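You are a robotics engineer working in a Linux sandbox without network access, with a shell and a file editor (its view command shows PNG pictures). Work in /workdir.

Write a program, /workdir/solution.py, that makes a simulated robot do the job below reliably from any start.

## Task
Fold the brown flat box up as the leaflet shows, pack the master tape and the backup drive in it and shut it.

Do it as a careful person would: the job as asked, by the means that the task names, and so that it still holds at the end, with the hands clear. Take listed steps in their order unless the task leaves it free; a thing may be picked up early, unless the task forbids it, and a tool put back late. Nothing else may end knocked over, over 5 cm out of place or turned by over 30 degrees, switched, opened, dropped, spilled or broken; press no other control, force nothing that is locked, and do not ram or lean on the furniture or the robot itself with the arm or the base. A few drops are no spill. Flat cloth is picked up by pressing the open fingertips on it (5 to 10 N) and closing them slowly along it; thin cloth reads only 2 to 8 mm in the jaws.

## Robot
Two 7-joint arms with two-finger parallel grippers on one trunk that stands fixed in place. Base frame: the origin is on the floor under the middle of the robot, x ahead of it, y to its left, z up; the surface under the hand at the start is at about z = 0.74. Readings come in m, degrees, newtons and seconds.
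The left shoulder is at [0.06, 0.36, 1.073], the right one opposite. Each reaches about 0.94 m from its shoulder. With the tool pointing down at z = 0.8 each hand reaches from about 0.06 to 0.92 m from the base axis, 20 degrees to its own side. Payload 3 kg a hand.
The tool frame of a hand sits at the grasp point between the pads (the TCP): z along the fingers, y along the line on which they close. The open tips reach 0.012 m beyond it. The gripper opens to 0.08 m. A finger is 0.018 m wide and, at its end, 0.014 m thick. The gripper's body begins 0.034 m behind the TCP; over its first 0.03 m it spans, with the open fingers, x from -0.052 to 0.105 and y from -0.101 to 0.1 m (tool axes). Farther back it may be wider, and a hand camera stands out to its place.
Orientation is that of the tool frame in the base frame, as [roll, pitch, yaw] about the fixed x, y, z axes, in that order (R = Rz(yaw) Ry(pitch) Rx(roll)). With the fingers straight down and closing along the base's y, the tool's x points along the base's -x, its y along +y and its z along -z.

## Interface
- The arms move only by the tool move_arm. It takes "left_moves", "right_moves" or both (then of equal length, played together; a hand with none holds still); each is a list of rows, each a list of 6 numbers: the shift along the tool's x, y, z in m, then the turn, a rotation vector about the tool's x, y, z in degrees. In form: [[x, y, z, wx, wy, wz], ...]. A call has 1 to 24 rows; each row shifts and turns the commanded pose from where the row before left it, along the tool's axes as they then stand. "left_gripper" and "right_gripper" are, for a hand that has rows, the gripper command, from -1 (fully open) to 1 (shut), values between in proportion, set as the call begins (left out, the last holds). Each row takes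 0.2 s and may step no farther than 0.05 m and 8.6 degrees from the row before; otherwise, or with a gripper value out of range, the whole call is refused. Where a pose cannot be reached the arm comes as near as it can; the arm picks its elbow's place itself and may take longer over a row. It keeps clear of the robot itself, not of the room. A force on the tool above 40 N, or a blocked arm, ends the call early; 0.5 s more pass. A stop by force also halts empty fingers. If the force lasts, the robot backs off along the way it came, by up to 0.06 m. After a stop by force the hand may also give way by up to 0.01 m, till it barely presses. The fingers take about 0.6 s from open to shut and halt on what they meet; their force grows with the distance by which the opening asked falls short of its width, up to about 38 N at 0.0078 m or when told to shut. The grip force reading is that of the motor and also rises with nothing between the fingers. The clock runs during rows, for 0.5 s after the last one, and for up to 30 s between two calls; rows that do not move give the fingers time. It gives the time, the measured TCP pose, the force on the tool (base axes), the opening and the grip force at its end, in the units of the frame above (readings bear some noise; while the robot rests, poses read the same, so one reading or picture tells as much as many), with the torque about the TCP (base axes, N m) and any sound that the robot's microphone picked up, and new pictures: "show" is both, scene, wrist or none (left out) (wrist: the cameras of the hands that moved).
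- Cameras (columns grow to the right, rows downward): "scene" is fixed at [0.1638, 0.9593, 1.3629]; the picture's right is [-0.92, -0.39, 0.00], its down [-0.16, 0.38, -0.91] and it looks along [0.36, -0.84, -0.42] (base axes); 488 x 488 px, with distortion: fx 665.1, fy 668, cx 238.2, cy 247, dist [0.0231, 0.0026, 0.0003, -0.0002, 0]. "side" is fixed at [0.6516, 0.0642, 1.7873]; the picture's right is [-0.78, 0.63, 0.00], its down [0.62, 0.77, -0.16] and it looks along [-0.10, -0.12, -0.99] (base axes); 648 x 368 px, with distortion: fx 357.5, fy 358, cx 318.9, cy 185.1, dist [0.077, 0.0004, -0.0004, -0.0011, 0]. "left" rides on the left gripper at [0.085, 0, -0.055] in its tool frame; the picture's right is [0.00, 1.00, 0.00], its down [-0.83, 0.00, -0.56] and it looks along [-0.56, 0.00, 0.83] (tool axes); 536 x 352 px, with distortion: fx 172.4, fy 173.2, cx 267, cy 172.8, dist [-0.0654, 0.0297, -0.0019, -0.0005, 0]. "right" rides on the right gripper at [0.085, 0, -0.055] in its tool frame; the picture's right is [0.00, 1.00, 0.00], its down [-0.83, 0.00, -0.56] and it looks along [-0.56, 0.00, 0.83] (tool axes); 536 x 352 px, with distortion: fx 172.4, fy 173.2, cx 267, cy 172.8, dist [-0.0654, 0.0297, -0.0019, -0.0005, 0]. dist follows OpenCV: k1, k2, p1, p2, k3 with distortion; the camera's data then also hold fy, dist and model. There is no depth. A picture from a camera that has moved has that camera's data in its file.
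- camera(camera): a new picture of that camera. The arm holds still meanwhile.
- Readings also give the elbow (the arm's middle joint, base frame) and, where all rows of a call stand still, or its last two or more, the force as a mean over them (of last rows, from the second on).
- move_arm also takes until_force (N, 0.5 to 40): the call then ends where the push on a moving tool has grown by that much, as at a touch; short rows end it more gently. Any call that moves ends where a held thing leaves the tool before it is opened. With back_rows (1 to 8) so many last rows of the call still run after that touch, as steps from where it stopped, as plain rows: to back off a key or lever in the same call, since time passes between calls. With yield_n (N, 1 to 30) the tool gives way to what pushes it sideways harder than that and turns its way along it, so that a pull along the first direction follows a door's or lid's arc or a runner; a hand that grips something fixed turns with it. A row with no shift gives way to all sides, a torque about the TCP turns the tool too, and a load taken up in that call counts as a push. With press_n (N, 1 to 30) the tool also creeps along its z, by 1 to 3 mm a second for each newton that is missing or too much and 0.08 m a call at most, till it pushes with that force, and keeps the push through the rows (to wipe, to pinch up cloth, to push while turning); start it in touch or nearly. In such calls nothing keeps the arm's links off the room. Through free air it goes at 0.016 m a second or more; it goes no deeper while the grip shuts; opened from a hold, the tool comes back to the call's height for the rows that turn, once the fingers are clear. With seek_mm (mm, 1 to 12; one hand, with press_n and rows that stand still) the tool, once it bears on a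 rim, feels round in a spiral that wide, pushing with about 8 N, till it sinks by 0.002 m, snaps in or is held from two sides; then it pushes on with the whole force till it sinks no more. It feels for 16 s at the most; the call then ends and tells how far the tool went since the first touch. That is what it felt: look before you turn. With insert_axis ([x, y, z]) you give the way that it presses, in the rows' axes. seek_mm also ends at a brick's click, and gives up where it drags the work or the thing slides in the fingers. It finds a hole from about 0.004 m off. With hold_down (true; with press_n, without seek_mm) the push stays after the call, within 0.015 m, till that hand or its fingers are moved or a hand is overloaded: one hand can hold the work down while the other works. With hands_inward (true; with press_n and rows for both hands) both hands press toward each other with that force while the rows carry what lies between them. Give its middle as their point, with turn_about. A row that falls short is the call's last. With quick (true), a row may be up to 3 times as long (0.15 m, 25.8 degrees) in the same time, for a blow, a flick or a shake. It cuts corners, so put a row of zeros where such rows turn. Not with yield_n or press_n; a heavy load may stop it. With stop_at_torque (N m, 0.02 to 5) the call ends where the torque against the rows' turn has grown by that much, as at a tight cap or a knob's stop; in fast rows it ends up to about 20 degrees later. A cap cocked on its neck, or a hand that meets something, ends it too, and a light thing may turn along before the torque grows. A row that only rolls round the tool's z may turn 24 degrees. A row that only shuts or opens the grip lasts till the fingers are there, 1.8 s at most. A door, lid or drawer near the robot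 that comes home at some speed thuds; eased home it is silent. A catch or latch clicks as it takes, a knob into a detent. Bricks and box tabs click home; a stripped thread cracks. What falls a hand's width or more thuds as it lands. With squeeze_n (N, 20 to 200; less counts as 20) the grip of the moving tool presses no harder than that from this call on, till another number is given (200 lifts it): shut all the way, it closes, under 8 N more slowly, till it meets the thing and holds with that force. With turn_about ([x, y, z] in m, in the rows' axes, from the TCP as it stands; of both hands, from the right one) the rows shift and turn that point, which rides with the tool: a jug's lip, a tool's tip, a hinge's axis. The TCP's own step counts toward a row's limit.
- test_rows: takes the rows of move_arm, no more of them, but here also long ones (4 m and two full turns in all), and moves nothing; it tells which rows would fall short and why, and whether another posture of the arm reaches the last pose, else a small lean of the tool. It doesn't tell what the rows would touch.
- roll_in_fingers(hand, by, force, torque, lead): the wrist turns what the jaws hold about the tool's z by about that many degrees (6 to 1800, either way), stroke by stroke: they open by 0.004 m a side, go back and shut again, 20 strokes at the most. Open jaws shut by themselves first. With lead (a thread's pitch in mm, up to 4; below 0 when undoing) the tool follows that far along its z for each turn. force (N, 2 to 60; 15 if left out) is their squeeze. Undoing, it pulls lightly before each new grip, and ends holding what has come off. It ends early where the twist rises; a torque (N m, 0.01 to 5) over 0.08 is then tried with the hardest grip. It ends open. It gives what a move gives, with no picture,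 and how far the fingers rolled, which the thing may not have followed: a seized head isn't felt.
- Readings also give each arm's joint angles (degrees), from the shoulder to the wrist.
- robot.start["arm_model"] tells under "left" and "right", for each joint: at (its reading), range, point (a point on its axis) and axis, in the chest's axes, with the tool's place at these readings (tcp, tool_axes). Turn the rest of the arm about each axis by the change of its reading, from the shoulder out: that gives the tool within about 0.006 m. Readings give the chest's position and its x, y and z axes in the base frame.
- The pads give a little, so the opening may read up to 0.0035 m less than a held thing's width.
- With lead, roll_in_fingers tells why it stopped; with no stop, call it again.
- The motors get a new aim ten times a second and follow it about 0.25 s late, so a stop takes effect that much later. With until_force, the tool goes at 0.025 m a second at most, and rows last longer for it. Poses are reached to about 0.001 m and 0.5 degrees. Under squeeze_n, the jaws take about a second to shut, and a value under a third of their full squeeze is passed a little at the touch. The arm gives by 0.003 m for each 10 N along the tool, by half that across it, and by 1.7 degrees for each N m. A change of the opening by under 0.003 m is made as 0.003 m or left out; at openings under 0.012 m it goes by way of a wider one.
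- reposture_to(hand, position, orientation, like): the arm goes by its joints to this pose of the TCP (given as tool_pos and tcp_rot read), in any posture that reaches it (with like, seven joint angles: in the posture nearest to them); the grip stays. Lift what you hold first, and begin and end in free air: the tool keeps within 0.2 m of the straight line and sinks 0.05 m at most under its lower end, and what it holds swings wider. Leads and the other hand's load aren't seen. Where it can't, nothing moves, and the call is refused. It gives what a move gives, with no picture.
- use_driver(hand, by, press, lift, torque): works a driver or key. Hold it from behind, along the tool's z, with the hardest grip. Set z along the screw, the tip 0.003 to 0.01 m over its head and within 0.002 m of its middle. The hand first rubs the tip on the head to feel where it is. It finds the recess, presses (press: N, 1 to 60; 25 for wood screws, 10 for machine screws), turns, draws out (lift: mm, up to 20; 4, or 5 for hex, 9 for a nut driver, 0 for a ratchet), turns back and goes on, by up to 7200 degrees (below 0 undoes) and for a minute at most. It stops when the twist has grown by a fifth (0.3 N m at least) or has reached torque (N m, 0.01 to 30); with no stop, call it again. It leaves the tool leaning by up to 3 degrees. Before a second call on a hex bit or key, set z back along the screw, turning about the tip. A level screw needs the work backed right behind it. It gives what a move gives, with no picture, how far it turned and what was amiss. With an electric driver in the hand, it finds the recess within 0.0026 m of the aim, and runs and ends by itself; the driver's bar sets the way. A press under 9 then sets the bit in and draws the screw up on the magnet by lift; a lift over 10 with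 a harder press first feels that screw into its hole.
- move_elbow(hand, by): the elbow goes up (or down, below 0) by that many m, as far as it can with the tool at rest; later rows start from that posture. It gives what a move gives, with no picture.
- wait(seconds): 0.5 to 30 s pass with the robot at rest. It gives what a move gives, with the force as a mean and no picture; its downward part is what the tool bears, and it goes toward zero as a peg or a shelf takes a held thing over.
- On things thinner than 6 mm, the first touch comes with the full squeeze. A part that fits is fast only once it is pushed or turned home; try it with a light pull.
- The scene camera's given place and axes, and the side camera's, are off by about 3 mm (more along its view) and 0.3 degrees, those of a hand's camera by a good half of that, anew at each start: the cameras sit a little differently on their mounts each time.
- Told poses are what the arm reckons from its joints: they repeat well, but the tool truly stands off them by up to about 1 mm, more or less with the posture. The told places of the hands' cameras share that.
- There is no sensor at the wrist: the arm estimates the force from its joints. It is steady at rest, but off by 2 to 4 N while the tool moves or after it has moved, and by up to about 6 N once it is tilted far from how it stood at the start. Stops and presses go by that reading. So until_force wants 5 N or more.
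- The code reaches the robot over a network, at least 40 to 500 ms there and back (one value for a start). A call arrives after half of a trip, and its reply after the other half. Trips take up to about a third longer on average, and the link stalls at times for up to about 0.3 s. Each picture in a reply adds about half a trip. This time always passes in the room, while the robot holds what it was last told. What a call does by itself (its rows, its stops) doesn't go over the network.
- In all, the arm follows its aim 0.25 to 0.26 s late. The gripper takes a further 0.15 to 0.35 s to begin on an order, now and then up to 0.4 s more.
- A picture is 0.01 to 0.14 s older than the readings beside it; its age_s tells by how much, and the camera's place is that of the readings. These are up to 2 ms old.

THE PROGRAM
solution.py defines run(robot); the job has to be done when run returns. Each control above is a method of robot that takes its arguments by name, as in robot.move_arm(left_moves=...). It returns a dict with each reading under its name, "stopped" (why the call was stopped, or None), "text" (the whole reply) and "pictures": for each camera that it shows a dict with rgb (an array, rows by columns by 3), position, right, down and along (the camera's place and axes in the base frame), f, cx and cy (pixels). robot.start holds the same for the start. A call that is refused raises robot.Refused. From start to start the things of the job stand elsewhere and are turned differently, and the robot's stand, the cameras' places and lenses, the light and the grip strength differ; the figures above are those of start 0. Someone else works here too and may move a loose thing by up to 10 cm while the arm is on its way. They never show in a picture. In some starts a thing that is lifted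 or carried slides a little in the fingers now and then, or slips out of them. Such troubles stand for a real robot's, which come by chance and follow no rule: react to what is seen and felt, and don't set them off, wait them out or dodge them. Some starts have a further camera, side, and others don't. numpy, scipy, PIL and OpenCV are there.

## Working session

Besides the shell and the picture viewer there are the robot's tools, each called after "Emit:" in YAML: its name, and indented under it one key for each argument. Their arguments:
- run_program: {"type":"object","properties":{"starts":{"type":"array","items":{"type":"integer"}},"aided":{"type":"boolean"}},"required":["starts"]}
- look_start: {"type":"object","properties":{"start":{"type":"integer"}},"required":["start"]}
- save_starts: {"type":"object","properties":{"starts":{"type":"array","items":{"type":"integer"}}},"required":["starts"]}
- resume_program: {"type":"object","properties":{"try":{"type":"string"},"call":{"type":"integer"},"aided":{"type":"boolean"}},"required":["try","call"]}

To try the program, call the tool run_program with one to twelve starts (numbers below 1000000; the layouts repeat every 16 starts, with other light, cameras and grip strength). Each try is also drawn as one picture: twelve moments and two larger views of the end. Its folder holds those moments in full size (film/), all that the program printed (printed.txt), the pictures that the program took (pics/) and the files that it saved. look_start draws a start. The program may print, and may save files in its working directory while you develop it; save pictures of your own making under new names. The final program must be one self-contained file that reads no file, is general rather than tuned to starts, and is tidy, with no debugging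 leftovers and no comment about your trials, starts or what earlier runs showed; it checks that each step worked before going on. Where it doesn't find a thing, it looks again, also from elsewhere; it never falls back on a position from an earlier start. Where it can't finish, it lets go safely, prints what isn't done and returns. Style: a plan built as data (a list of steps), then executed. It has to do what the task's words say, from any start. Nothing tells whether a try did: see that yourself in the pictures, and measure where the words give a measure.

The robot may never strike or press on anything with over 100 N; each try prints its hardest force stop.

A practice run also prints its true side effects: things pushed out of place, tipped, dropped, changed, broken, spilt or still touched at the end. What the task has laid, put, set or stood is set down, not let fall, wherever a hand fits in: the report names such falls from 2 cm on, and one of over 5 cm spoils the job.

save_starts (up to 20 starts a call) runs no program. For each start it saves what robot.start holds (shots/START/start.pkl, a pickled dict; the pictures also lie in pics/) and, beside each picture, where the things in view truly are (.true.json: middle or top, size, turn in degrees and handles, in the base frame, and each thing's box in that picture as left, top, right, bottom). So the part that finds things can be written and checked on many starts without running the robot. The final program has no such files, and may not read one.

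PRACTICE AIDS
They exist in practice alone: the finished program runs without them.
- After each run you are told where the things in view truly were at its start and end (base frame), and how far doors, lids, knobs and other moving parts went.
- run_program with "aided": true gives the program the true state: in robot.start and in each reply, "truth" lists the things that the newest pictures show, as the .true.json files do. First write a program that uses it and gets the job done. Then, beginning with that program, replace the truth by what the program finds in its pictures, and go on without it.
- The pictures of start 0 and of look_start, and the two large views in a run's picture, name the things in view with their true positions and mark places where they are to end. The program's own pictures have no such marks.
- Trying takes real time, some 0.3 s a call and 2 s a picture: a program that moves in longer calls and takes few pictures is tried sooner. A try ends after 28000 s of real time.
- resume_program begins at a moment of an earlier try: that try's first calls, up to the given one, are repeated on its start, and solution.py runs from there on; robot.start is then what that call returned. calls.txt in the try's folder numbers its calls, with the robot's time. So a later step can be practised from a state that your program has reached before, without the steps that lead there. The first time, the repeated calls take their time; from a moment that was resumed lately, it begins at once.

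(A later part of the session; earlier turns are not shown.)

Emit:
run_program:
  starts: [160,161,162,163,164,165,166,167,169,170,171,172]
  aided: true

```text
start 160: the program ran to its end; ended at 1116 s after 556 calls; force stops 0; side effects: none; picture: runs/116_start160/film.png
truly, at the start (base frame, m): brown flat box middle [0.578, -0.058, 0.741], turned -84.0 degrees; master tape middle [0.588, 0.163, 0.748], turned -59.0 degrees; brown flat box inside top [0.58, -0.058, 0.743], turned -84.0 degrees; backup drive middle [0.759, 0.183, 0.749], turned 74.0 degrees; brown strip knob middle [0.618, 0.326, 0.749], turned -80.0 degrees; yellow key cap middle [0.678, 0.326, 0.747], turned -78.0 degrees; brown flat box right front ear middle [0.49, -0.177, 0.741], turned to -0.0 degrees (shut 90.0, open 0.0); orange fader cap middle [0.618, 0.378, 0.748], turned -105.0 degrees; purple strip knob middle [0.558, 0.378, 0.749], turned -110.0 degrees; white strip knob middle [0.678, 0.378, 0.749], turned -65.0 degrees; brown flat box right side middle [0.59, -0.166, 0.741], turned to 0.0 degrees (shut 90.0, open 0.0); red key cap middle [0.618, 0.43, 0.747], turned -78.0 degrees; brown strip knob middle [0.558, 0.43, 0.749], turned -125.0 degrees; green strip knob middle [0.678, 0.43, 0.749], turned -45.0 degrees; brown flat box left back ear middle [0.663, 0.06, 0.741], turned to 0.0 degrees (shut 90.0, open 0.0); brown flat box left side middle [0.566, 0.049, 0.741], turned to 0.0 degrees (shut 90.0, open 0.0)
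truly, at the end (base frame, m): brown flat box middle [0.521, -0.018, 0.741], turned -58.0 degrees; master tape middle [0.495, 0.026, 0.751], turned 33.0 degrees; brown flat box inside top [0.522, -0.017, 0.743], turned -58.0 degrees; backup drive middle [0.535, -0.036, 0.752], turned -145.0 degrees; brown strip knob middle [0.558, 0.43, 0.749], turned -125.0 degrees; purple strip knob middle [0.558, 0.378, 0.749], turned -110.0 degrees; red key cap middle [0.618, 0.43, 0.747], turned -78.0 degrees; orange fader cap middle [0.618, 0.378, 0.748], turned -105.0 degrees; brown strip knob middle [0.618, 0.326, 0.749], turned -80.0 degrees; green strip knob middle [0.678, 0.43, 0.749], turned -45.0 degrees; white strip knob middle [0.678, 0.378, 0.749], turned -65.0 degrees
truly, parts that move: brown flat box right front ear turns from 90 (shut) to 0 (open) degrees: -0 at the start, -78.9 to 162.4 on the way, 89.6 at the end; brown flat box right side turns from 90 (shut) to 0 (open) degrees: 0 at the start, -0.1 to 161.9 on the way, 90.1 at the end; brown flat box left back ear turns from 90 (shut) to 0 (open) degrees: 0 at the start, -78.9 to 160.7 on the way, 89.5 at the end; brown flat box left side turns from 90 (shut) to 0 (open) degrees: 0 at the start, -0.1 to 161.8 on the way, 89.4 at the end; brown flat box front wall turns from 90 (shut) to 0 (open) degrees: -0 at the start, -0.3 to 90.8 on the way, 89.5 at the end; brown flat box wall top turns from 90 (shut) to 0 (open) degrees: -0 at the start, -0 to 79.9 on the way, 77.5 at the end; brown flat box inner wall turns from 90 (shut) to 0 (open) degrees: 0 at the start, 0 to 154.6 on the way, 101.4 at the end; brown flat box right back ear turns from 90 (shut) to 0 (open) degrees: 0 at the start, -78.9 to 162.5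 on the way, 89.5 at the end
  the master tape is not in the jaws
the box is done

start 161: the program ran to its end; ended at 1157 s after 595 calls; force stops 1, the hardest at 40 N; side effects: none; picture: runs/116_start161/film.png
truly, at the start (base frame, m): brown flat box middle [0.517, -0.051, 0.741], turned -124.0 degrees; master tape middle [0.708, 0.113, 0.748], turned 129.0 degrees; brown flat box inside top [0.519, -0.052, 0.743], turned -124.0 degrees; backup drive middle [0.48, 0.165, 0.749], turned -7.0 degrees; brown flat box lid middle [0.675, -0.159, 0.741], turned to 0.0 degrees (shut 90.0, open 0.0); brown flat box back wall middle [0.598, -0.106, 0.741], turned to -0.0 degrees (shut 90.0, open 0.0); brown flat box right lid wing middle [0.622, -0.241, 0.741], turned to 0.0 degrees (shut 90.0, open 0.0); white strip knob middle [0.528, 0.278, 0.749], turned -65.0 degrees; brown flat box right back ear middle [0.537, -0.195, 0.741], turned to 0.0 degrees (shut 90.0, open 0.0); yellow key cap middle [0.528, 0.226, 0.747], turned -78.0 degrees; green strip knob middle [0.528, 0.33, 0.749], turned -45.0 degrees; brown flat box lid flap middle [0.748, -0.208, 0.741], turned to 0.0 degrees (shut 90.0, open 0.0); brown flat box left lid wing middle [0.733, -0.079, 0.741], turned to 0.0 degrees (shut 90.0, open 0.0); brown flat box left back ear middle [0.659, -0.017, 0.741], turned to 0.0 degrees (shut 90.0, open 0.0); brown strip knob middle [0.468, 0.226, 0.749], turned -80.0 degrees; orange fader cap middle [0.468, 0.278, 0.748], turned -105.0 degrees
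truly, at the end (base frame, m): brown flat box middle [0.479, 0.002, 0.741], turned -50.0 degrees; master tape middle [0.447, 0.031, 0.751], turned -139.0 degrees; brown flat box inside top [0.481, 0.003, 0.743], turned -50.0 degrees; backup drive middle [0.499, -0.024, 0.752], turned 45.0 degrees; brown strip knob middle [0.408, 0.33, 0.749], turned -125.0 degrees; red key cap middle [0.468, 0.33, 0.747], turned -78.0 degrees; purple strip knob middle [0.408, 0.278, 0.749], turned -110.0 degrees; orange fader cap middle [0.468, 0.278, 0.748], turned -105.0 degrees; green strip knob middle [0.528, 0.33, 0.749], turned -45.0 degrees; channel strip plinth middle [0.463, 0.59, 0.782], turned -90.0 degrees; white strip knob middle [0.528, 0.278, 0.749], turned -65.0 degrees; brown strip knob middle [0.468, 0.226, 0.749], turned -80.0 degrees; channel strip hood middle [0.583, 0.59, 0.765], turned -90.0 degrees; leaflet middle [0.69, -0.522, 0.873], turned -102.0 degrees; yellow key cap middle [0.528, 0.226, 0.747], turned -78.0 degrees
truly, parts that move: brown flat box lid turns from 90 (shut) to 0 (open) degrees: 0 at the start, -0.1 to 93.1 on the way, 93.1 at the end; brown flat box back wall turns from 90 (shut) to 0 (open) degrees: -0 at the start, -0.6 to 90.6 on the way, 87.6 at the end; brown flat box right lid wing turns from 90 (shut) to 0 (open) degrees: 0 at the start, -0.1 to 172 on the way, 94.8 at the end; brown flat box right back ear turns from 90 (shut) to 0 (open) degrees: 0 at the start, -78.8 to 159.9 on the way, 89.4 at the end; brown flat box lid flap turns from 90 (shut) to 0 (open) degrees: 0 at the start, 0 to 114.1 on the way, 86.5 at the end; brown flat box left lid wing turns from 90 (shut) to 0 (open) degrees: 0 at the start, -0.1 to 172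 on the way, 90.8 at the end; brown flat box left back ear turns from 90 (shut) to 0 (open) degrees: 0 at the start, -78.9 to 158.7 on the way, 89.3 at the end; brown flat box right side turns from 90 (shut) to 0 (open) degrees: 0 at the start, -0.1 to 161.9 on the way, 89.7 at the end
  the right hand stopped in row 6 (right hand): the force on the tool passed its
the box is done

start 162: the program ran to its end; ended at 1085 s after 536 calls; force stops 0; side effects: none; picture: runs/116_start162/film.png
truly, at the start (base frame, m): brown flat box middle [0.469, -0.132, 0.741], turned -87.0 degrees; master tape middle [0.426, 0.209, 0.748], turned 96.0 degrees; brown flat box inside top [0.47, -0.132, 0.743], turned -87.0 degrees; backup drive middle [0.634, 0.104, 0.749], turned -165.0 degrees; brown flat box right lid wing middle [0.667, -0.221, 0.741], turned to 0.0 degrees (shut 90.0, open 0.0); brown flat box right back ear middle [0.571, -0.236, 0.741], turned to 0.0 degrees (shut 90.0, open 0.0); brown flat box lid middle [0.66, -0.123, 0.741], turned to 0.0 degrees (shut 90.0, open 0.0); brown flat box back wall middle [0.567, -0.128, 0.741], turned to -0.0 degrees (shut 90.0, open 0.0); brown flat box lid flap middle [0.748, -0.119, 0.741], turned to 0.0 degrees (shut 90.0, open 0.0); purple strip knob middle [0.458, 0.278, 0.749], turned -110.0 degrees; brown strip knob middle [0.458, 0.33, 0.749], turned -125.0 degrees; orange fader cap middle [0.518, 0.278, 0.748], turned -105.0 degrees; brown strip knob middle [0.518, 0.226, 0.749], turned -80.0 degrees; brown flat box right side middle [0.474, -0.24, 0.741], turned to 0.0 degrees (shut 90.0, open 0.0); red key cap middle [0.518, 0.33, 0.747], turned -78.0 degrees; white strip knob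 middle [0.578, 0.278, 0.749], turned -65.0 degrees
truly, at the end (base frame, m): brown flat box middle [0.507, -0.015, 0.741], turned -59.0 degrees; master tape middle [0.482, 0.019, 0.751], turned -149.0 degrees; brown flat box inside top [0.509, -0.014, 0.743], turned -59.0 degrees; backup drive middle [0.523, -0.042, 0.752], turned 31.0 degrees; brown strip knob middle [0.458, 0.33, 0.749], turned -125.0 degrees; purple strip knob middle [0.458, 0.278, 0.749], turned -110.0 degrees; red key cap middle [0.518, 0.33, 0.747], turned -78.0 degrees; orange fader cap middle [0.518, 0.278, 0.748], turned -105.0 degrees; channel strip plinth middle [0.513, 0.59, 0.782], turned -90.0 degrees; green strip knob middle [0.578, 0.33, 0.749], turned -45.0 degrees; leaflet middle [0.679, -0.532, 0.873], turned -101.0 degrees; brown strip knob middle [0.518, 0.226, 0.749], turned -80.0 degrees; white strip knob middle [0.578, 0.278, 0.749], turned -65.0 degrees; yellow key cap middle [0.578, 0.226, 0.747], turned -78.0 degrees; channel strip hood middle [0.633, 0.59, 0.765], turned -90.0 degrees
truly, parts that move: brown flat box right lid wing turns from 90 (shut) to 0 (open) degrees: 0 at the start, -0.1 to 172 on the way, 95.3 at the end; brown flat box right back ear turns from 90 (shut) to 0 (open) degrees: 0 at the start, -78.8 to 159.4 on the way, 89.5 at the end; brown flat box lid turns from 90 (shut) to 0 (open) degrees: 0 at the start, -0.1 to 91.8 on the way, 91.8 at the end; brown flat box back wall turns from 90 (shut) to 0 (open) degrees: -0 at the start, -0.3 to 90.6 on the way, 89.2 at the end; brown flat box lid flap turns from 90 (shut) to 0 (open) degrees: 0 at the start, 0 to 116.7 on the way, 88.2 at the end; brown flat box right side turns from 90 (shut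) to 0 (open) degrees: 0 at the start, -0.1 to 161.9 on the way, 90.1 at the end; brown flat box left lid wing turns from 90 (shut) to 0 (open) degrees: 0 at the start, -0.1 to 172 on the way, 91.1 at the end; brown flat box left back ear turns from 90 (shut) to 0 (open) degrees: 0 at the start, -78.9 to 158.6 on the way, 89.5 at the end
the box is done

start 163: the program ran to its end; ended at 1200 s after 585 calls; force stops 0; side effects: none; picture: runs/116_start163/film.png
truly, at the start (base frame, m): brown flat box middle [0.509, -0.211, 0.741], turned -103.0 degrees; master tape middle [0.421, 0.037, 0.748], turned -40.0 degrees; brown flat box inside top [0.511, -0.212, 0.743], turned -103.0 degrees; backup drive middle [0.578, 0.004, 0.749], turned -110.0 degrees; brown flat box right side middle [0.486, -0.317, 0.741], turned to 0.0 degrees (shut 90.0, open 0.0); brown flat box right front ear middle [0.388, -0.294, 0.741], turned to -0.0 degrees (shut 90.0, open 0.0); brown flat box right back ear middle [0.581, -0.338, 0.741], turned to 0.0 degrees (shut 90.0, open 0.0); brown flat box front wall middle [0.414, -0.19, 0.741], turned to -0.0 degrees (shut 90.0, open 0.0); brown flat box wall top middle [0.389, -0.184, 0.741], turned to -0.0 degrees (shut 90.0, open 0.0); brown flat box inner wall middle [0.365, -0.179, 0.741], turned to 0.0 degrees (shut 90.0, open 0.0); brown flat box back wall middle [0.605, -0.233, 0.741], turned to -0.0 degrees (shut 90.0, open 0.0); leaflet middle [0.595, -0.616, 0.873], turned -95.0 degrees; brown strip knob middle [0.468, 0.126, 0.749], turned -80.0 degrees; brown flat box right lid wing middle [0.677, -0.35, 0.741], turned to 0.0 degrees (shut 90.0, open 0.0); brown flat box left front ear middle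 [0.435, -0.084, 0.741], turned to -0.0 degrees (shut 90.0, open 0.0); purple strip knob middle [0.408, 0.178, 0.749], turned -110.0 degrees
truly, at the end (base frame, m): brown flat box middle [0.515, -0.109, 0.741], turned -34.0 degrees; master tape middle [0.478, -0.086, 0.751], turned -124.0 degrees; brown flat box inside top [0.516, -0.107, 0.743], turned -34.0 degrees; backup drive middle [0.539, -0.13, 0.752], turned 57.0 degrees; channel strip plinth middle [0.463, 0.49, 0.782], turned -90.0 degrees; channel strip hood middle [0.583, 0.49, 0.765], turned -90.0 degrees; brown strip knob middle [0.408, 0.23, 0.749], turned -125.0 degrees; leaflet middle [0.595, -0.616, 0.873], turned -95.0 degrees; red key cap middle [0.468, 0.23, 0.747], turned -78.0 degrees; brown flat box wall top middle [0.473, -0.17, 0.785], turned to 81.4 degrees (shut 90.0, open 0.0); green strip knob middle [0.528, 0.23, 0.749], turned -45.0 degrees; brown flat box right front ear middle [0.523, -0.203, 0.763], turned to 89.5 degrees (shut 90.0, open 0.0); purple strip knob middle [0.408, 0.178, 0.749], turned -110.0 degrees; brown flat box front wall middle [0.472, -0.172, 0.763], turned to 89.4 degrees (shut 90.0, open 0.0); brown flat box inner wall middle [0.476, -0.166, 0.764], turned to 97.5 degrees (shut 90.0, open 0.0); brown flat box lid flap middle [0.478, -0.163, 0.767], turned to 88.5 degrees (shut 90.0, open 0.0)
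truly, parts that move: brown flat box right side turns from 90 (shut) to 0 (open) degrees: 0 at the start, -0.1 to 161.4 on the way, 89.4 at the end; brown flat box right front ear turns from 90 (shut) to 0 (open) degrees: -0 at the start, -78.9 to 159.6 on the way, 89.5 at the end; brown flat box right back ear turns from 90 (shut) to 0 (open) degrees: 0 at the start, -78.9 to 158.7 on the way, 89.5 at the end; brown flat box front wall turns from 90 (shut) to 0 (open) degrees: -0 at the start, -0.3 to 90.7 on the way, 89.4 at the end; brown flat box wall top turns from 90 (shut) to 0 (open) degrees: -0 at the start, -0 to 82.5 on the way, 81.4 at the end; brown flat box inner wall turns from 90 (shut) to 0 (open) degrees: 0 at the start, 0 to 154.5 on the way, 97.5 at the end; brown flat box back wall turns from 90 (shut) to 0 (open) degrees: -0 at the start, -0.3 to 90.6 on the way, 88.8 at the end; brown flat box right lid wing turns from 90 (shut) to 0 (open) degrees: 0 at the start, -0.1 to 172 on the way, 95.4 at the end
the box is done

start 164: the program ran to its end; ended at 1443 s after 740 calls; force stops 4, the hardest at 48 N; side effects: none; picture: runs/116_start164/film.png
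truly, at the start (base frame, m): brown flat box middle [0.399, -0.129, 0.741], turned -87.0 degrees; master tape middle [0.345, 0.124, 0.748], turned 133.0 degrees; brown flat box inside top [0.401, -0.129, 0.743], turned -87.0 degrees; backup drive middle [0.634, 0.172, 0.749], turned -158.0 degrees; yellow key cap middle [0.528, 0.226, 0.747], turned -78.0 degrees; brown strip knob middle [0.468, 0.226, 0.749], turned -80.0 degrees; white strip knob middle [0.528, 0.278, 0.749], turned -65.0 degrees; brown flat box right back ear middle [0.503, -0.231, 0.741], turned to 0.0 degrees (shut 90.0, open 0.0); brown flat box right lid wing middle [0.598, -0.216, 0.741], turned to 0.0 degrees (shut 90.0, open 0.0); orange fader cap middle [0.468, 0.278, 0.748], turned -105.0 degrees; leaflet middle [0.58, -0.523, 0.873], turned -106.0 degrees; green strip knob middle [0.528, 0.33, 0.749], turned -45.0 degrees; purple strip knob middle [0.408, 0.278, 0.749], turned -110.0 degrees; brown flat box left back ear middle [0.491, -0.016, 0.741], turned to 0.0 degrees (shut 90.0, open 0.0); brown flat box right side middle [0.405, -0.237, 0.741], turned to 0.0 degrees (shut 90.0, open 0.0); brown flat box left lid wing middle [0.587, -0.02, 0.741], turned to 0.0 degrees (shut 90.0, open 0.0)
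truly, at the end (base frame, m): brown flat box middle [0.481, -0.01, 0.741], turned -50.0 degrees; master tape middle [0.451, 0.022, 0.751], turned -140.0 degrees; brown flat box inside top [0.482, -0.009, 0.743], turned -50.0 degrees; backup drive middle [0.502, -0.038, 0.752], turned 45.0 degrees; leaflet middle [0.58, -0.523, 0.873], turned -106.0 degrees; brown strip knob middle [0.408, 0.33, 0.749], turned -125.0 degrees; red key cap middle [0.468, 0.33, 0.747], turned -78.0 degrees; purple strip knob middle [0.408, 0.278, 0.749], turned -110.0 degrees; channel strip plinth middle [0.463, 0.59, 0.782], turned -90.0 degrees; orange fader cap middle [0.468, 0.278, 0.748], turned -105.0 degrees; green strip knob middle [0.528, 0.33, 0.749], turned -45.0 degrees; white strip knob middle [0.528, 0.278, 0.749], turned -65.0 degrees; brown strip knob middle [0.468, 0.226, 0.749], turned -80.0 degrees; channel strip hood middle [0.583, 0.59, 0.765], turned -90.0 degrees; yellow key cap middle [0.528, 0.226, 0.747], turned -78.0 degrees
truly, parts that move: brown flat box right back ear turns from 90 (shut) to 0 (open) degrees: 0 at the start, -78.9 to 161 on the way, 89.5 at the end; brown flat box right lid wing turns from 90 (shut) to 0 (open) degrees: 0 at the start, -0.1 to 172 on the way, 95.1 at the end; brown flat box left back ear turns from 90 (shut) to 0 (open) degrees: 0 at the start, -78.9 to 160.6 on the way, 89.5 at the end; brown flat box right side turns from 90 (shut) to 0 (open) degrees: 0 at the start, -0.1 to 161.8 on the way, 89.6 at the end; brown flat box left lid wing turns from 90 (shut) to 0 (open) degrees: 0 at the start, 0 to 172 on the way, 90.5 at the end; brown flat box lid turns from 90 (shut) to 0 (open) degrees: 0 at the start, -0.2 to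 91.9 on the way, 91.9 at the end; brown flat box back wall turns from 90 (shut) to 0 (open) degrees: -0 at the start, -0.2 to 90.6 on the way, 90 at the end; brown flat box lid flap turns from 90 (shut) to 0 (open) degrees: 0 at the start, 0 to 114.9 on the way, 88.3 at the end
  the right hand stopped in row 20 (right hand): the force on the tool passed it
  the right hand stopped in row 5 (right hand): the force on the tool passed its
  the right hand stopped in row 3 (right hand): the force on the tool passed its
  the right hand stopped in row 3 (right hand): the force on the tool passed its
the box is done

start 165: the program ran to its end; ended at 1123 s after 595 calls; force stops 0; side effects: none; picture: runs/116_start165/film.png
truly, at the start (base frame, m): brown flat box middle [0.532, -0.095, 0.741], turned -93.0 degrees; master tape middle [0.445, 0.182, 0.748], turned 120.0 degrees; brown flat box inside top [0.534, -0.095, 0.743], turned -93.0 degrees; backup drive middle [0.591, 0.129, 0.749], turned 99.0 degrees; white strip knob middle [0.578, 0.328, 0.749], turned -65.0 degrees; orange fader cap middle [0.518, 0.328, 0.748], turned -105.0 degrees; green strip knob middle [0.578, 0.38, 0.749], turned -45.0 degrees; brown strip knob middle [0.518, 0.276, 0.749], turned -80.0 degrees; red key cap middle [0.518, 0.38, 0.747], turned -78.0 degrees; yellow key cap middle [0.578, 0.276, 0.747], turned -78.0 degrees; purple strip knob middle [0.458, 0.328, 0.749], turned -110.0 degrees; brown flat box right side middle [0.528, -0.203, 0.741], turned to 0.0 degrees (shut 90.0, open 0.0); brown strip knob middle [0.458, 0.38, 0.749], turned -125.0 degrees; brown flat box right front ear middle [0.427, -0.198, 0.741], turned to -0.0 degrees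 (shut 90.0, open 0.0); brown flat box right back ear middle [0.625, -0.207, 0.741], turned to 0.0 degrees (shut 90.0, open 0.0); brown flat box front wall middle [0.434, -0.09, 0.741], turned to -0.0 degrees (shut 90.0, open 0.0)
truly, at the end (base frame, m): brown flat box middle [0.508, -0.002, 0.741], turned -59.0 degrees; master tape middle [0.482, 0.034, 0.751], turned -150.0 degrees; brown flat box inside top [0.509, -0.001, 0.743], turned -59.0 degrees; backup drive middle [0.522, -0.029, 0.752], turned -150.0 degrees; brown strip knob middle [0.458, 0.38, 0.749], turned -125.0 degrees; purple strip knob middle [0.458, 0.328, 0.749], turned -110.0 degrees; red key cap middle [0.518, 0.38, 0.747], turned -78.0 degrees; orange fader cap middle [0.518, 0.328, 0.748], turned -105.0 degrees; brown strip knob middle [0.518, 0.276, 0.749], turned -80.0 degrees; green strip knob middle [0.578, 0.38, 0.749], turned -45.0 degrees; white strip knob middle [0.578, 0.328, 0.749], turned -65.0 degrees; channel strip plinth middle [0.513, 0.64, 0.782], turned -90.0 degrees; yellow key cap middle [0.578, 0.276, 0.747], turned -78.0 degrees; leaflet middle [0.726, -0.464, 0.873], turned -105.0 degrees
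truly, parts that move: brown flat box right side turns from 90 (shut) to 0 (open) degrees: 0 at the start, -0.1 to 161.4 on the way, 90.1 at the end; brown flat box right front ear turns from 90 (shut) to 0 (open) degrees: -0 at the start, -78.9 to 161.1 on the way, 89.5 at the end; brown flat box right back ear turns from 90 (shut) to 0 (open) degrees: 0 at the start, -78.9 to 159.7 on the way, 89.4 at the end; brown flat box front wall turns from 90 (shut) to 0 (open) degrees: -0 at the start, -0.3 to 90.7 on the way, 89.4 at the end; brown flat box wall top turns from 90 (shut) to 0 (open) degrees: -0 at the start, -0 to 83.8 on the way, 82 at the end; brown flat box inner wall turns from 90 (shut) to 0 (open) degrees: 0 at the start, 0 to 154.3 on the way, 97 at the end; brown flat box back wall turns from 90 (shut) to 0 (open) degrees: -0 at the start, -0.4 to 90.6 on the way, 87.7 at the end; brown flat box right lid wing turns from 90 (shut) to 0 (open) degrees: 0 at the start, -0.1 to 172 on the way, 95 at the end
  the backup drive slipped out
  the master tape is not in the jaws
the box is done

start 166: the program ran to its end; ended at 1738 s after 859 calls; force stops 4, the hardest at 43 N; side effects: none; picture: runs/116_start166/film.png
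truly, at the start (base frame, m): brown flat box middle [0.502, -0.024, 0.741], turned -88.0 degrees; master tape middle [0.463, 0.205, 0.748], turned -174.0 degrees; brown flat box inside top [0.504, -0.024, 0.743], turned -88.0 degrees; backup drive middle [0.598, 0.251, 0.749], turned 88.0 degrees; purple strip knob middle [0.508, 0.378, 0.749], turned -110.0 degrees; brown strip knob middle [0.568, 0.326, 0.749], turned -80.0 degrees; brown strip knob middle [0.508, 0.43, 0.749], turned -125.0 degrees; orange fader cap middle [0.568, 0.378, 0.748], turned -105.0 degrees; brown flat box right back ear middle [0.603, -0.129, 0.741], turned to 0.0 degrees (shut 90.0, open 0.0); red key cap middle [0.568, 0.43, 0.747], turned -78.0 degrees; brown flat box right side middle [0.505, -0.132, 0.741], turned to 0.0 degrees (shut 90.0, open 0.0); yellow key cap middle [0.628, 0.326, 0.747], turned -78.0 degrees; brown flat box back wall middle [0.6, -0.021, 0.741], turned to -0.0 degrees (shut 90.0, open 0.0); white strip knob middle [0.628, 0.378, 0.749], turned -65.0 degrees; brown flat box right lid wing middle [0.699, -0.117, 0.741], turned to 0.0 degrees (shut 90.0, open 0.0); green strip knob middle [0.628, 0.43, 0.749], turned -45.0 degrees
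truly, at the end (base frame, m): brown flat box middle [0.507, 0.009, 0.747], turned -58.0 degrees; master tape middle [0.447, 0.321, 0.748], turned 30.0 degrees; brown flat box inside top [0.509, 0.01, 0.748], turned -58.0 degrees; backup drive middle [0.416, 0.452, 0.749], turned 90.0 degrees; brown strip knob middle [0.508, 0.43, 0.749], turned -125.0 degrees; purple strip knob middle [0.508, 0.378, 0.749], turned -110.0 degrees; red key cap middle [0.568, 0.43, 0.747], turned -78.0 degrees; orange fader cap middle [0.568, 0.378, 0.748], turned -105.0 degrees; brown strip knob middle [0.568, 0.326, 0.749], turned -80.0 degrees; green strip knob middle [0.628, 0.43, 0.749], turned -45.0 degrees; white strip knob middle [0.628, 0.378, 0.749], turned -65.0 degrees; yellow key cap middle [0.628, 0.326, 0.747], turned -78.0 degrees; brown flat box left lid wing middle [0.613, 0.172, 0.791], turned to 90.4 degrees (shut 90.0, open 0.0)
truly, parts that move: brown flat box right back ear turns from 90 (shut) to 0 (open) degrees: 0 at the start, -78.9 to 160.2 on the way, 67.2 at the end; brown flat box right side turns from 90 (shut) to 0 (open) degrees: 0 at the start, 0 to 161.8 on the way, 90.2 at the end; brown flat box back wall turns from 90 (shut) to 0 (open) degrees: -0 at the start, -84.1 to 6.6 on the way, -17.9 at the end; brown flat box right lid wing turns from 90 (shut) to 0 (open) degrees: 0 at the start, -0.1 to 172 on the way, 95.4 at the end; brown flat box lid turns from 90 (shut) to 0 (open) degrees: 0 at the start, -13.4 to 91.5 on the way, 42.5 at the end; brown flat box right front ear turns from 90 (shut) to 0 (open) degrees: -0 at the start, -78.9 to 159.5 on the way, 89.6 at the end; brown flat box front wall turns from 90 (shut) to 0 (open) degrees: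 -0 at the start, -0.3 to 90.7 on the way, 89.4 at the end; brown flat box left back ear turns from 90 (shut) to 0 (open) degrees: 0 at the start, -78.8 to 160.4 on the way, 80.8 at the end
  the left hand stopped in row 6 (left hand): the force on the tool passed its l
  the right hand stopped in row 2 (left hand): the force on the tool passed its 
  the right hand stopped in row 1 (left hand): the force on the tool passed its 
  the right hand stopped (right hand): the held thing left the tool; the command
not done: raise the back wall

start 167: the program ran to its end; ended at 1061 s after 550 calls; force stops 0; side effects: none; picture: runs/116_start167/film.png
truly, at the start (base frame, m): brown flat box middle [0.533, -0.047, 0.741], turned -93.0 degrees; master tape middle [0.555, 0.146, 0.748], turned -15.0 degrees; brown flat box inside top [0.535, -0.047, 0.743], turned -93.0 degrees; backup drive middle [0.78, 0.147, 0.749], turned -132.0 degrees; yellow key cap middle [0.628, 0.276, 0.747], turned -78.0 degrees; white strip knob middle [0.628, 0.328, 0.749], turned -65.0 degrees; brown strip knob middle [0.568, 0.276, 0.749], turned -80.0 degrees; orange fader cap middle [0.568, 0.328, 0.748], turned -105.0 degrees; green strip knob middle [0.628, 0.38, 0.749], turned -45.0 degrees; brown flat box right side middle [0.527, -0.155, 0.741], turned to 0.0 degrees (shut 90.0, open 0.0); red key cap middle [0.568, 0.38, 0.747], turned -78.0 degrees; purple strip knob middle [0.508, 0.328, 0.749], turned -110.0 degrees; brown flat box right front ear middle [0.426, -0.149, 0.741], turned to -0.0 degrees (shut 90.0, open 0.0); brown strip knob middle [0.508, 0.38, 0.749], turned -125.0 degrees; brown flat box right back ear middle [0.624, -0.16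, 0.741], turned to 0.0 degrees (shut 90.0, open 0.0); brown flat box front wall middle [0.435, -0.041, 0.741], turned to -0.0 degrees (shut 90.0, open 0.0)
truly, at the end (base frame, m): brown flat box middle [0.508, 0.01, 0.741], turned -60.0 degrees; master tape middle [0.483, 0.046, 0.751], turned 30.0 degrees; brown flat box inside top [0.509, 0.011, 0.743], turned -60.0 degrees; backup drive middle [0.523, -0.017, 0.752], turned 29.0 degrees; brown strip knob middle [0.508, 0.38, 0.749], turned -125.0 degrees; purple strip knob middle [0.508, 0.328, 0.749], turned -110.0 degrees; red key cap middle [0.568, 0.38, 0.747], turned -78.0 degrees; orange fader cap middle [0.568, 0.328, 0.748], turned -105.0 degrees; brown strip knob middle [0.568, 0.276, 0.749], turned -80.0 degrees; green strip knob middle [0.628, 0.38, 0.749], turned -45.0 degrees; white strip knob middle [0.628, 0.328, 0.749], turned -65.0 degrees; channel strip plinth middle [0.563, 0.64, 0.782], turned -90.0 degrees; yellow key cap middle [0.628, 0.276, 0.747], turned -78.0 degrees
truly, parts that move: brown flat box right side turns from 90 (shut) to 0 (open) degrees: 0 at the start, 0 to 161.5 on the way, 90 at the end; brown flat box right front ear turns from 90 (shut) to 0 (open) degrees: -0 at the start, -78.9 to 160.2 on the way, 89.5 at the end; brown flat box right back ear turns from 90 (shut) to 0 (open) degrees: 0 at the start, -78.9 to 160.7 on the way, 89.4 at the end; brown flat box front wall turns from 90 (shut) to 0 (open) degrees: -0 at the start, -0.3 to 90.7 on the way, 89.4 at the end; brown flat box wall top turns from 90 (shut) to 0 (open) degrees: -0 at the start, -0 to 83.8 on the way, 82.1 at the end; brown flat box inner wall turns from 90 (shut) to 0 (open) degrees: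 0 at the start, 0 to 154.4 on the way, 96.9 at the end; brown flat box back wall turns from 90 (shut) to 0 (open) degrees: -0 at the start, -0.6 to 90.6 on the way, 88.2 at the end; brown flat box left front ear turns from 90 (shut) to 0 (open) degrees: -0 at the start, -78.9 to 161 on the way, 89.5 at the end
the box is done

start 169: the program ran to its end; ended at 1468 s after 612 calls; force stops 0; side effects: none; picture: runs/116_start169/film.png
truly, at the start (base frame, m): brown flat box middle [0.508, -0.149, 0.741], turned 153.0 degrees; master tape middle [0.33, 0.054, 0.748], turned -43.0 degrees; brown flat box inside top [0.507, -0.15, 0.743], turned 153.0 degrees; backup drive middle [0.626, 0.068, 0.749], turned 83.0 degrees; green strip knob middle [0.528, 0.23, 0.749], turned -45.0 degrees; white strip knob middle [0.528, 0.178, 0.749], turned -65.0 degrees; yellow key cap middle [0.528, 0.126, 0.747], turned -78.0 degrees; red key cap middle [0.468, 0.23, 0.747], turned -78.0 degrees; leaflet middle [0.747, 0.49, 0.873], turned -90.0 degrees; orange fader cap middle [0.468, 0.178, 0.748], turned -105.0 degrees; brown strip knob middle [0.468, 0.126, 0.749], turned -80.0 degrees; brown flat box back wall middle [0.463, -0.236, 0.741], turned to -0.0 degrees (shut 90.0, open 0.0); channel strip hood middle [0.583, 0.49, 0.765], turned -90.0 degrees; brown flat box left back ear middle [0.56, -0.285, 0.741], turned to 0.0 degrees (shut 90.0, open 0.0); brown flat box lid middle [0.421, -0.319, 0.741], turned to 0.0 degrees (shut 90.0, open 0.0); brown strip knob middle [0.408, 0.23, 0.749], turned -125.0 degrees
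truly, at the end (base frame, m): brown flat box middle [0.515, -0.107, 0.741], turned -35.0 degrees; master tape middle [0.48, -0.082, 0.751], turned -125.0 degrees; brown flat box inside top [0.516, -0.105, 0.743], turned -35.0 degrees; backup drive middle [0.541, -0.123, 0.752], turned -125.0 degrees; channel strip plinth middle [0.463, 0.49, 0.782], turned -90.0 degrees; channel strip hood middle [0.583, 0.49, 0.765], turned -90.0 degrees; brown strip knob middle [0.408, 0.23, 0.749], turned -125.0 degrees; red key cap middle [0.468, 0.23, 0.747], turned -78.0 degrees; brown flat box wall top middle [0.473, -0.167, 0.785], turned to 78.6 degrees (shut 90.0, open 0.0); brown flat box right front ear middle [0.522, -0.201, 0.763], turned to 89.5 degrees (shut 90.0, open 0.0); green strip knob middle [0.528, 0.23, 0.749], turned -45.0 degrees; purple strip knob middle [0.408, 0.178, 0.749], turned -110.0 degrees; brown flat box front wall middle [0.472, -0.17, 0.763], turned to 89.4 degrees (shut 90.0, open 0.0); brown flat box inner wall middle [0.476, -0.164, 0.765], turned to 100.3 degrees (shut 90.0, open 0.0); brown flat box lid flap middle [0.478, -0.161, 0.763], turned to 87.7 degrees (shut 90.0, open 0.0); orange fader cap middle [0.468, 0.178, 0.748], turned -105.0 degrees
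truly, parts that move: brown flat box back wall turns from 90 (shut) to 0 (open) degrees: -0 at the start, -0.6 to 90.6 on the way, 89.4 at the end; brown flat box left back ear turns from 90 (shut) to 0 (open) degrees: 0 at the start, -78.8 to 161 on the way, 89.5 at the end; brown flat box lid turns from 90 (shut) to 0 (open) degrees: 0 at the start, -0.1 to 92.4 on the way, 92.4 at the end; brown flat box left lid wing turns from 90 (shut) to 0 (open) degrees: 0 at the start, -0.1 to 172 on the way, 90.5 at the end; brown flat box right back ear turns from 90 (shut) to 0 (open) degrees: 0 at the start, -78.8 to 159.8 on the way, 89.5 at the end; brown flat box left side turns from 90 (shut) to 0 (open) degrees: 0 at the start, -0.1 to 161.5 on the way, 89.3 at the end; brown flat box right lid wing turns from 90 (shut) to 0 (open) degrees: 0 at the start, -0.1 to 172 on the way, 96.9 at the end; brown flat box right side turns from 90 (shut) to 0 (open) degrees: 0 at the start, 0 to 161.5 on the way, 89.4 at the end
  the backup drive slipped out
the box is done

start 170: the program ran to its end; ended at 1197 s after 618 calls; force stops 1, the hardest at 40 N; side effects: none; picture: runs/116_start170/film.png
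truly, at the start (base frame, m): brown flat box middle [0.53, -0.04, 0.741], turned -106.0 degrees; master tape middle [0.394, 0.157, 0.748], turned 11.0 degrees; brown flat box inside top [0.531, -0.041, 0.743], turned -106.0 degrees; backup drive middle [0.562, 0.208, 0.749], turned 60.0 degrees; yellow key cap middle [0.528, 0.326, 0.747], turned -78.0 degrees; brown strip knob middle [0.468, 0.326, 0.749], turned -80.0 degrees; white strip knob middle [0.528, 0.378, 0.749], turned -65.0 degrees; orange fader cap middle [0.468, 0.378, 0.748], turned -105.0 degrees; green strip knob middle [0.528, 0.43, 0.749], turned -45.0 degrees; red key cap middle [0.468, 0.43, 0.747], turned -78.0 degrees; purple strip knob middle [0.408, 0.378, 0.749], turned -110.0 degrees; brown strip knob middle [0.408, 0.43, 0.749], turned -125.0 degrees; brown flat box right back ear middle [0.594, -0.171, 0.741], turned to 0.0 degrees (shut 90.0, open 0.0); brown flat box right side middle [0.5, -0.144, 0.741], turned to 0.0 degrees (shut 90.0, open 0.0); leaflet middle [0.63, -0.42, 0.873], turned -98.0 degrees; brown flat box left front ear middle [0.463, 0.091, 0.741], turned to -0.0 degrees (shut 90.0, open 0.0)
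truly, at the end (base frame, m): brown flat box middle [0.482, 0.004, 0.741], turned -50.0 degrees; master tape middle [0.451, 0.035, 0.751], turned 40.0 degrees; brown flat box inside top [0.483, 0.005, 0.743], turned -50.0 degrees; backup drive middle [0.503, -0.019, 0.752], turned -140.0 degrees; brown strip knob middle [0.408, 0.43, 0.749], turned -125.0 degrees; purple strip knob middle [0.408, 0.378, 0.749], turned -110.0 degrees; red key cap middle [0.468, 0.43, 0.747], turned -78.0 degrees; orange fader cap middle [0.468, 0.378, 0.748], turned -105.0 degrees; leaflet middle [0.63, -0.42, 0.873], turned -98.0 degrees; brown strip knob middle [0.468, 0.326, 0.749], turned -80.0 degrees; green strip knob middle [0.528, 0.43, 0.749], turned -45.0 degrees; white strip knob middle [0.528, 0.378, 0.749], turned -65.0 degrees; yellow key cap middle [0.528, 0.326, 0.747], turned -78.0 degrees; channel strip plinth middle [0.463, 0.69, 0.782], turned -90.0 degrees
truly, parts that move: brown flat box right back ear turns from 90 (shut) to 0 (open) degrees: 0 at the start, -78.8 to 163.1 on the way, 89.4 at the end; brown flat box right side turns from 90 (shut) to 0 (open) degrees: 0 at the start, -0.1 to 161.6 on the way, 90.1 at the end; brown flat box left front ear turns from 90 (shut) to 0 (open) degrees: -0 at the start, -78.9 to 162.9 on the way, 89.6 at the end; brown flat box right lid wing turns from 90 (shut) to 0 (open) degrees: 0 at the start, -0.1 to 172 on the way, 94.9 at the end; brown flat box back wall turns from 90 (shut) to 0 (open) degrees: -0 at the start, -0.6 to 90.6 on the way, 87.2 at the end; brown flat box lid turns from 90 (shut) to 0 (open) degrees: 0 at the start, -0.1 to 94.7 on the way, 94.7 at the end; brown flat box right front ear turns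 from 90 (shut) to 0 (open) degrees: -0 at the start, -78.9 to 161.1 on the way, 89.6 at the end; brown flat box inner wall turns from 90 (shut) to 0 (open) degrees: 0 at the start, 0 to 154.5 on the way, 99.4 at the end
  the right hand stopped in row 3 (right hand): the force on the tool passed its
the box is done

start 171: the program ran to its end; ended at 1161 s after 616 calls; force stops 1, the hardest at 40 N; side effects: none; picture: runs/116_start171/film.png
truly, at the start (base frame, m): brown flat box middle [0.541, -0.073, 0.741], turned -88.0 degrees; master tape middle [0.408, 0.219, 0.748], turned -4.0 degrees; brown flat box inside top [0.543, -0.073, 0.743], turned -88.0 degrees; backup drive middle [0.604, 0.164, 0.749], turned -24.0 degrees; brown strip knob middle [0.518, 0.276, 0.749], turned -80.0 degrees; yellow key cap middle [0.578, 0.276, 0.747], turned -78.0 degrees; orange fader cap middle [0.518, 0.328, 0.748], turned -105.0 degrees; white strip knob middle [0.578, 0.328, 0.749], turned -65.0 degrees; purple strip knob middle [0.458, 0.328, 0.749], turned -110.0 degrees; red key cap middle [0.518, 0.38, 0.747], turned -78.0 degrees; green strip knob middle [0.578, 0.38, 0.749], turned -45.0 degrees; brown strip knob middle [0.458, 0.38, 0.749], turned -125.0 degrees; brown flat box right back ear middle [0.642, -0.178, 0.741], turned to 0.0 degrees (shut 90.0, open 0.0); brown flat box right lid wing middle [0.739, -0.165, 0.741], turned to 0.0 degrees (shut 90.0, open 0.0); brown flat box right side middle [0.545, -0.181, 0.741], turned to 0.0 degrees (shut 90.0, open 0.0); brown flat box back wall middle [0.64, -0.07, 0.741], turned to -0.0 degrees (shut 90.0, open 0.0)
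truly, at the end (base frame, m): brown flat box middle [0.505, -0.014, 0.741], turned -59.0 degrees; master tape middle [0.48, 0.021, 0.751], turned 30.0 degrees; brown flat box inside top [0.506, -0.013, 0.743], turned -59.0 degrees; backup drive middle [0.517, -0.042, 0.752], turned 30.0 degrees; leaflet middle [0.418, -0.557, 0.873], turned -32.0 degrees; brown strip knob middle [0.458, 0.38, 0.749], turned -125.0 degrees; purple strip knob middle [0.458, 0.328, 0.749], turned -110.0 degrees; red key cap middle [0.518, 0.38, 0.747], turned -78.0 degrees; orange fader cap middle [0.518, 0.328, 0.748], turned -105.0 degrees; brown strip knob middle [0.518, 0.276, 0.749], turned -80.0 degrees; green strip knob middle [0.578, 0.38, 0.749], turned -45.0 degrees; white strip knob middle [0.578, 0.328, 0.749], turned -65.0 degrees; channel strip plinth middle [0.513, 0.64, 0.782], turned -90.0 degrees; yellow key cap middle [0.578, 0.276, 0.747], turned -78.0 degrees
truly, parts that move: brown flat box right back ear turns from 90 (shut) to 0 (open) degrees: 0 at the start, -78.8 to 161.7 on the way, 89.5 at the end; brown flat box right lid wing turns from 90 (shut) to 0 (open) degrees: 0 at the start, -0.1 to 172 on the way, 94.9 at the end; brown flat box right side turns from 90 (shut) to 0 (open) degrees: 0 at the start, -0.1 to 161.7 on the way, 90.1 at the end; brown flat box back wall turns from 90 (shut) to 0 (open) degrees: -0 at the start, -27.6 to 90.6 on the way, 88.7 at the end; brown flat box lid turns from 90 (shut) to 0 (open) degrees: 0 at the start, -2.2 to 93.3 on the way, 93.3 at the end; brown flat box lid flap turns from 90 (shut) to 0 (open) degrees: 0 at the start, 0 to 117.7 on the way, 86.7 at the end; brown flat box right front ear turns from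 90 (shut) to 0 (open) degrees: -0 at the start, -78.8 to 161.9 on the way, 89.6 at the end; brown flat box inner wall turns from 90 (shut) to 0 (open) degrees: 0 at the start, 0 to 154.4 on the way, 98.3 at the end
  the right hand stopped in row 1 (left hand): the force on the tool passed its 
the box is done

start 172: the program ran to its end; ended at 1544 s after 770 calls; force stops 2, the hardest at 40 N; side effects: none; picture: runs/116_start172/film.png
truly, at the start (base frame, m): brown flat box middle [0.426, -0.099, 0.741], turned -68.0 degrees; master tape middle [0.457, 0.114, 0.748], turned -167.0 degrees; brown flat box inside top [0.427, -0.099, 0.743], turned -68.0 degrees; backup drive middle [0.639, 0.129, 0.749], turned 164.0 degrees; white strip knob middle [0.528, 0.228, 0.749], turned -65.0 degrees; yellow key cap middle [0.528, 0.176, 0.747], turned -78.0 degrees; green strip knob middle [0.528, 0.28, 0.749], turned -45.0 degrees; orange fader cap middle [0.468, 0.228, 0.748], turned -105.0 degrees; brown strip knob middle [0.468, 0.176, 0.749], turned -80.0 degrees; red key cap middle [0.468, 0.28, 0.747], turned -78.0 degrees; brown flat box left lid wing middle [0.568, 0.066, 0.741], turned to 0.0 degrees (shut 90.0, open 0.0); brown flat box right back ear middle [0.557, -0.162, 0.741], turned to 0.0 degrees (shut 90.0, open 0.0); purple strip knob middle [0.408, 0.228, 0.749], turned -110.0 degrees; brown flat box right side middle [0.467, -0.199, 0.741], turned to 0.0 degrees (shut 90.0, open 0.0); brown strip knob middle [0.408, 0.28, 0.749], turned -125.0 degrees; brown flat box left back ear middle [0.475, 0.038, 0.741], turned to 0.0 degrees (shut 90.0, open 0.0)
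truly, at the end (base frame, m): brown flat box middle [0.512, -0.041, 0.741], turned -47.0 degrees; master tape middle [0.481, -0.013, 0.751], turned 43.0 degrees; brown flat box inside top [0.514, -0.04, 0.743], turned -47.0 degrees; backup drive middle [0.541, -0.073, 0.752], turned -133.0 degrees; channel strip plinth middle [0.463, 0.54, 0.782], turned -90.0 degrees; brown strip knob middle [0.408, 0.28, 0.749], turned -125.0 degrees; red key cap middle [0.468, 0.28, 0.747], turned -78.0 degrees; purple strip knob middle [0.408, 0.228, 0.749], turned -110.0 degrees; channel strip hood middle [0.583, 0.54, 0.765], turned -90.0 degrees; green strip knob middle [0.528, 0.28, 0.749], turned -45.0 degrees; orange fader cap middle [0.468, 0.228, 0.748], turned -105.0 degrees; white strip knob middle [0.528, 0.228, 0.749], turned -65.0 degrees; leaflet middle [0.672, -0.567, 0.873], turned -108.0 degrees; brown strip knob middle [0.468, 0.176, 0.749], turned -80.0 degrees; yellow key cap middle [0.528, 0.176, 0.747], turned -78.0 degrees; brown flat box right front ear middle [0.498, -0.135, 0.763], turned to 89.5 degrees (shut 90.0, open 0.0)
truly, parts that move: brown flat box left lid wing turns from 90 (shut) to 0 (open) degrees: 0 at the start, -0.1 to 172 on the way, 90.9 at the end; brown flat box right back ear turns from 90 (shut) to 0 (open) degrees: 0 at the start, -78.9 to 158.9 on the way, 86.5 at the end; brown flat box right side turns from 90 (shut) to 0 (open) degrees: 0 at the start, -0.1 to 161.5 on the way, 89.5 at the end; brown flat box left back ear turns from 90 (shut) to 0 (open) degrees: 0 at the start, -78.9 to 161.1 on the way, 86 at the end; brown flat box right lid wing turns from 90 (shut) to 0 (open) degrees: 0 at the start, -0.1 to 172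 on the way, 93.3 at the end; brown flat box back wall turns from 90 (shut) to 0 (open) degrees: -0 at the start, -0.2 to 90.6 on the way, 52.2 at the end; brown flat box right front ear turns from 90 (shut) to 0 (open) degrees: -0 at the start, -78.8 to 158.1 on the way, 89.5 at the end; brown flat box lid turns from 90 (shut) to 0 (open) degrees: 0 at the start, -0.1 to 88.7 on the way, 52.8 at the end
  the left hand stopped in row 4 (right hand): the force on the tool passed its 
  the right hand stopped in row 3 (left hand): the force on the tool passed its 
not done: shut the lid
```

```bash
cd /workdir; ./S | cut -c1-150
```

```text
== runs/116_start160
  437 ## pack the master tape | 465 ## the master tape is not in the jaws [935s]
== runs/116_start161
  237 ## crease the inner wall | 254 STOP in row 6 (right hand) 40 N 
== runs/116_start162
== runs/116_start163
== runs/116_start164
  237 ## crease the inner wall | 258 STOP in row 20 (right hand) 40 N 
  323 ## lock the inner wall in its slots | 346 STOP in row 5 (right hand) 48 N 
  367 ## lock the inner wall in its slots | 410 STOP in row 3 (right hand) 46 N 
  430 ## lock the inner wall in its slots | 450 STOP in row 3 (right hand) 40 N 
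== runs/116_start165
  26 ## move the backup drive out of the way | 36 STOP in row 8 (left hand): the held thing left the tool; the commanded pose is now the measured one
  26 ## move the backup drive out of the way | 37 ## the backup drive slipped out [65s]
  469 ## pack the master tape | 480 ## the master tape is not in the jaws [903s]
  541 ## shut the lid | NOT OK 569 see box 1 [510 -2 -59] q0.83 err [-1 -3.2 -0.3] BW 48/50 LID 48/46 
== runs/116_start166
  74 ## fold up the left side | 86 STOP in row 6 (left hand) 40 N 
  305 ## lock the inner wall in its slots | 338 STOP in row 2 (left hand) 40 N 
  305 ## lock the inner wall in its slots | 345 STOP (right hand) 43 N 
  361 ## lock the inner wall in its slots | 383 STOP in row 1 (right hand): the held thing left the tool; the commanded pose is now the measured one
  361 ## lock the inner wall in its slots | 396 STOP in row 1 (left hand) 40 N 
  424 ## lock the inner wall in its slots | 425 STOP (right hand): the held thing left the tool; the commanded pose is now the measured one
  442 REFUSED reposture_to was refused: it found no way there; nothing moved
  450 ## lock the inner wall in its slots | 497 STOP in row 3 (right hand): the held thing left the tool; the commanded pose is now the measured one
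  651 ## raise the back wall | NOT OK 677 see box 1 [509 -3 -58] q0.70 err [0.9 -2.1 0.5] t4 BW 0/-20 LID 29/39 IW 90/97 
  677 ## raise the back wall | NOT OK 703 see box 1 [510 -4 -58] q0.72 err [0.8 -2.3 0.2] t4 BW 0/-20 LID 31/41 IW 90/97 
  703 ## raise the back wall | NOT OK 729 see box 1 [510 -7 -57] q0.73 err [1.4 -1.8 -0.1] t4 BW 0/-20 LID 33/43 IW 90/97 
  729 ## raise the back wall | NOT OK 755 see box 1 [512 -10 -56] q0.72 err [0.6 -2.3 -0.4] t4 BW 0/-20 LID 32/43 WT 89/82 IW 90/97 
  755 ## raise the back wall | NOT OK 781 see box 1 [513 -13 -56] q0.69 err [1.8 -2.3 0.3] t4 BW 0/-19 LID 35/43 WT 90/82 IW 89/97 
  781 ## raise the back wall | NOT OK 831 see box 1 [508 10 -59] q0.73 err [1.2 -1.5 0.3] t4 BW 0/-19 LID 33/43 WT 90/82 IW 89/97 
  831 ## raise the back wall | NOT OK 857 see box 1 [509 7 -58] q0.72 err [2 -1.7 0.1] t4 BW 0/-18 LID 34/42 WT 91/82 IW 89/97 
  831 ## raise the back wall | 859 ## not done: raise the back wall [1738s]
== runs/116_start167
== runs/116_start169
  27 ## move the backup drive out of the way | 39 STOP in row 11 (left hand): the held thing left the tool; the commanded pose is now the measured one
  27 ## move the backup drive out of the way | 40 ## the backup drive slipped out [103s]
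  76 REFUSED reposture_to was refused: it found no way there; nothing moved
  355 ## lock the inner wall in its slots | 375 STOP in row 3 (right hand): the held thing left the tool; the commanded pose is now the measured one
== runs/116_start170
  312 ## lock the inner wall in its slots | 331 STOP in row 3 (right hand) 40 N 
== runs/116_start171
  189 ## turn in the left front ear | NOT OK 212 see box 1 [538 25 -89] q0.93 err [-0.7 -0.8 0.3] LFE 52/51 
  312 ## lock the inner wall in its slots | 346 STOP in row 1 (left hand) 40 N 
  312 ## lock the inner wall in its slots | 359 STOP (right hand): the held thing left the tool; the commanded pose is now the measured one
  359 ## lock the inner wall in its slots | 383 STOP in row 2 (right hand): the held thing left the tool; the commanded pose is now the measured one
== runs/116_start172
  79 ## fold up the left side | 96 STOP in row 4 (right hand) 40 N 
  259 ## crease the inner wall | 277 STOP in row 3 (left hand) 40 N 
  583 ## shut the lid | NOT OK 625 see box 1 [507 -34 -45] q0.80 err [-0.2 -0.3 -0.3] BW 52/51 LID 123/46 LF 57/43 LW 99/91 WT 89/80 
  625 ## shut the lid | NOT OK 646 see box 1 [508 -34 -46] q0.82 err [0 -0.5 -0.6] BW 54/52 LID 121/50 LF 57/36 LW 99/91 WT 90/80 
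  646 ## shut the lid | NOT OK 666 see box 1 [509 -36 -46] q0.82 err [0.5 -0.8 0.1] BW 54/52 LID 121/50 LF 57/37 LW 98/91 WT 90/80 IW 92/99 
  666 ## shut the lid | NOT OK 686 see box 1 [509 -36 -46] q0.83 err [0.1 -0.3 0 ] BW 55/52 LID 120/52 LF 57/28 LW 98/91 WT 91/80 IW 92/99 
  686 ## shut the lid | NOT OK 707 see box 1 [511 -38 -46] q0.83 err [0.9 -0.2 -0.2] RS 97/90 BW 55/52 LID 120/52 LF 57/20 LW 98/91 WT 91/80 IW 92/99 
  707 ## shut the lid | NOT OK 727 see box 1 [511 -40 -47] q0.83 err [0.1 -0.7 -0.7] RS 97/90 BW 55/52 LID 121/53 LF 57/22 LW 98/91 WT 92/79 IW 92/100
  727 ## shut the lid | NOT OK 748 see box 1 [512 -40 -47] q0.83 err [0.2 0.1 0.2] RS 98/90 BW 55/52 LID 120/53 LF 57/14 WT 93/79 IW 92/100 
  748 ## shut the lid | NOT OK 768 see box 1 [512 -41 -48] q0.84 err [0.4 -0.4 -0.7] RS 99/90 BW 55/52 LID 122/53 LF 57/12 WT 93/79 IW 92/100 
  748 ## shut the lid | 770 ## not done: shut the lid [1544s]
```

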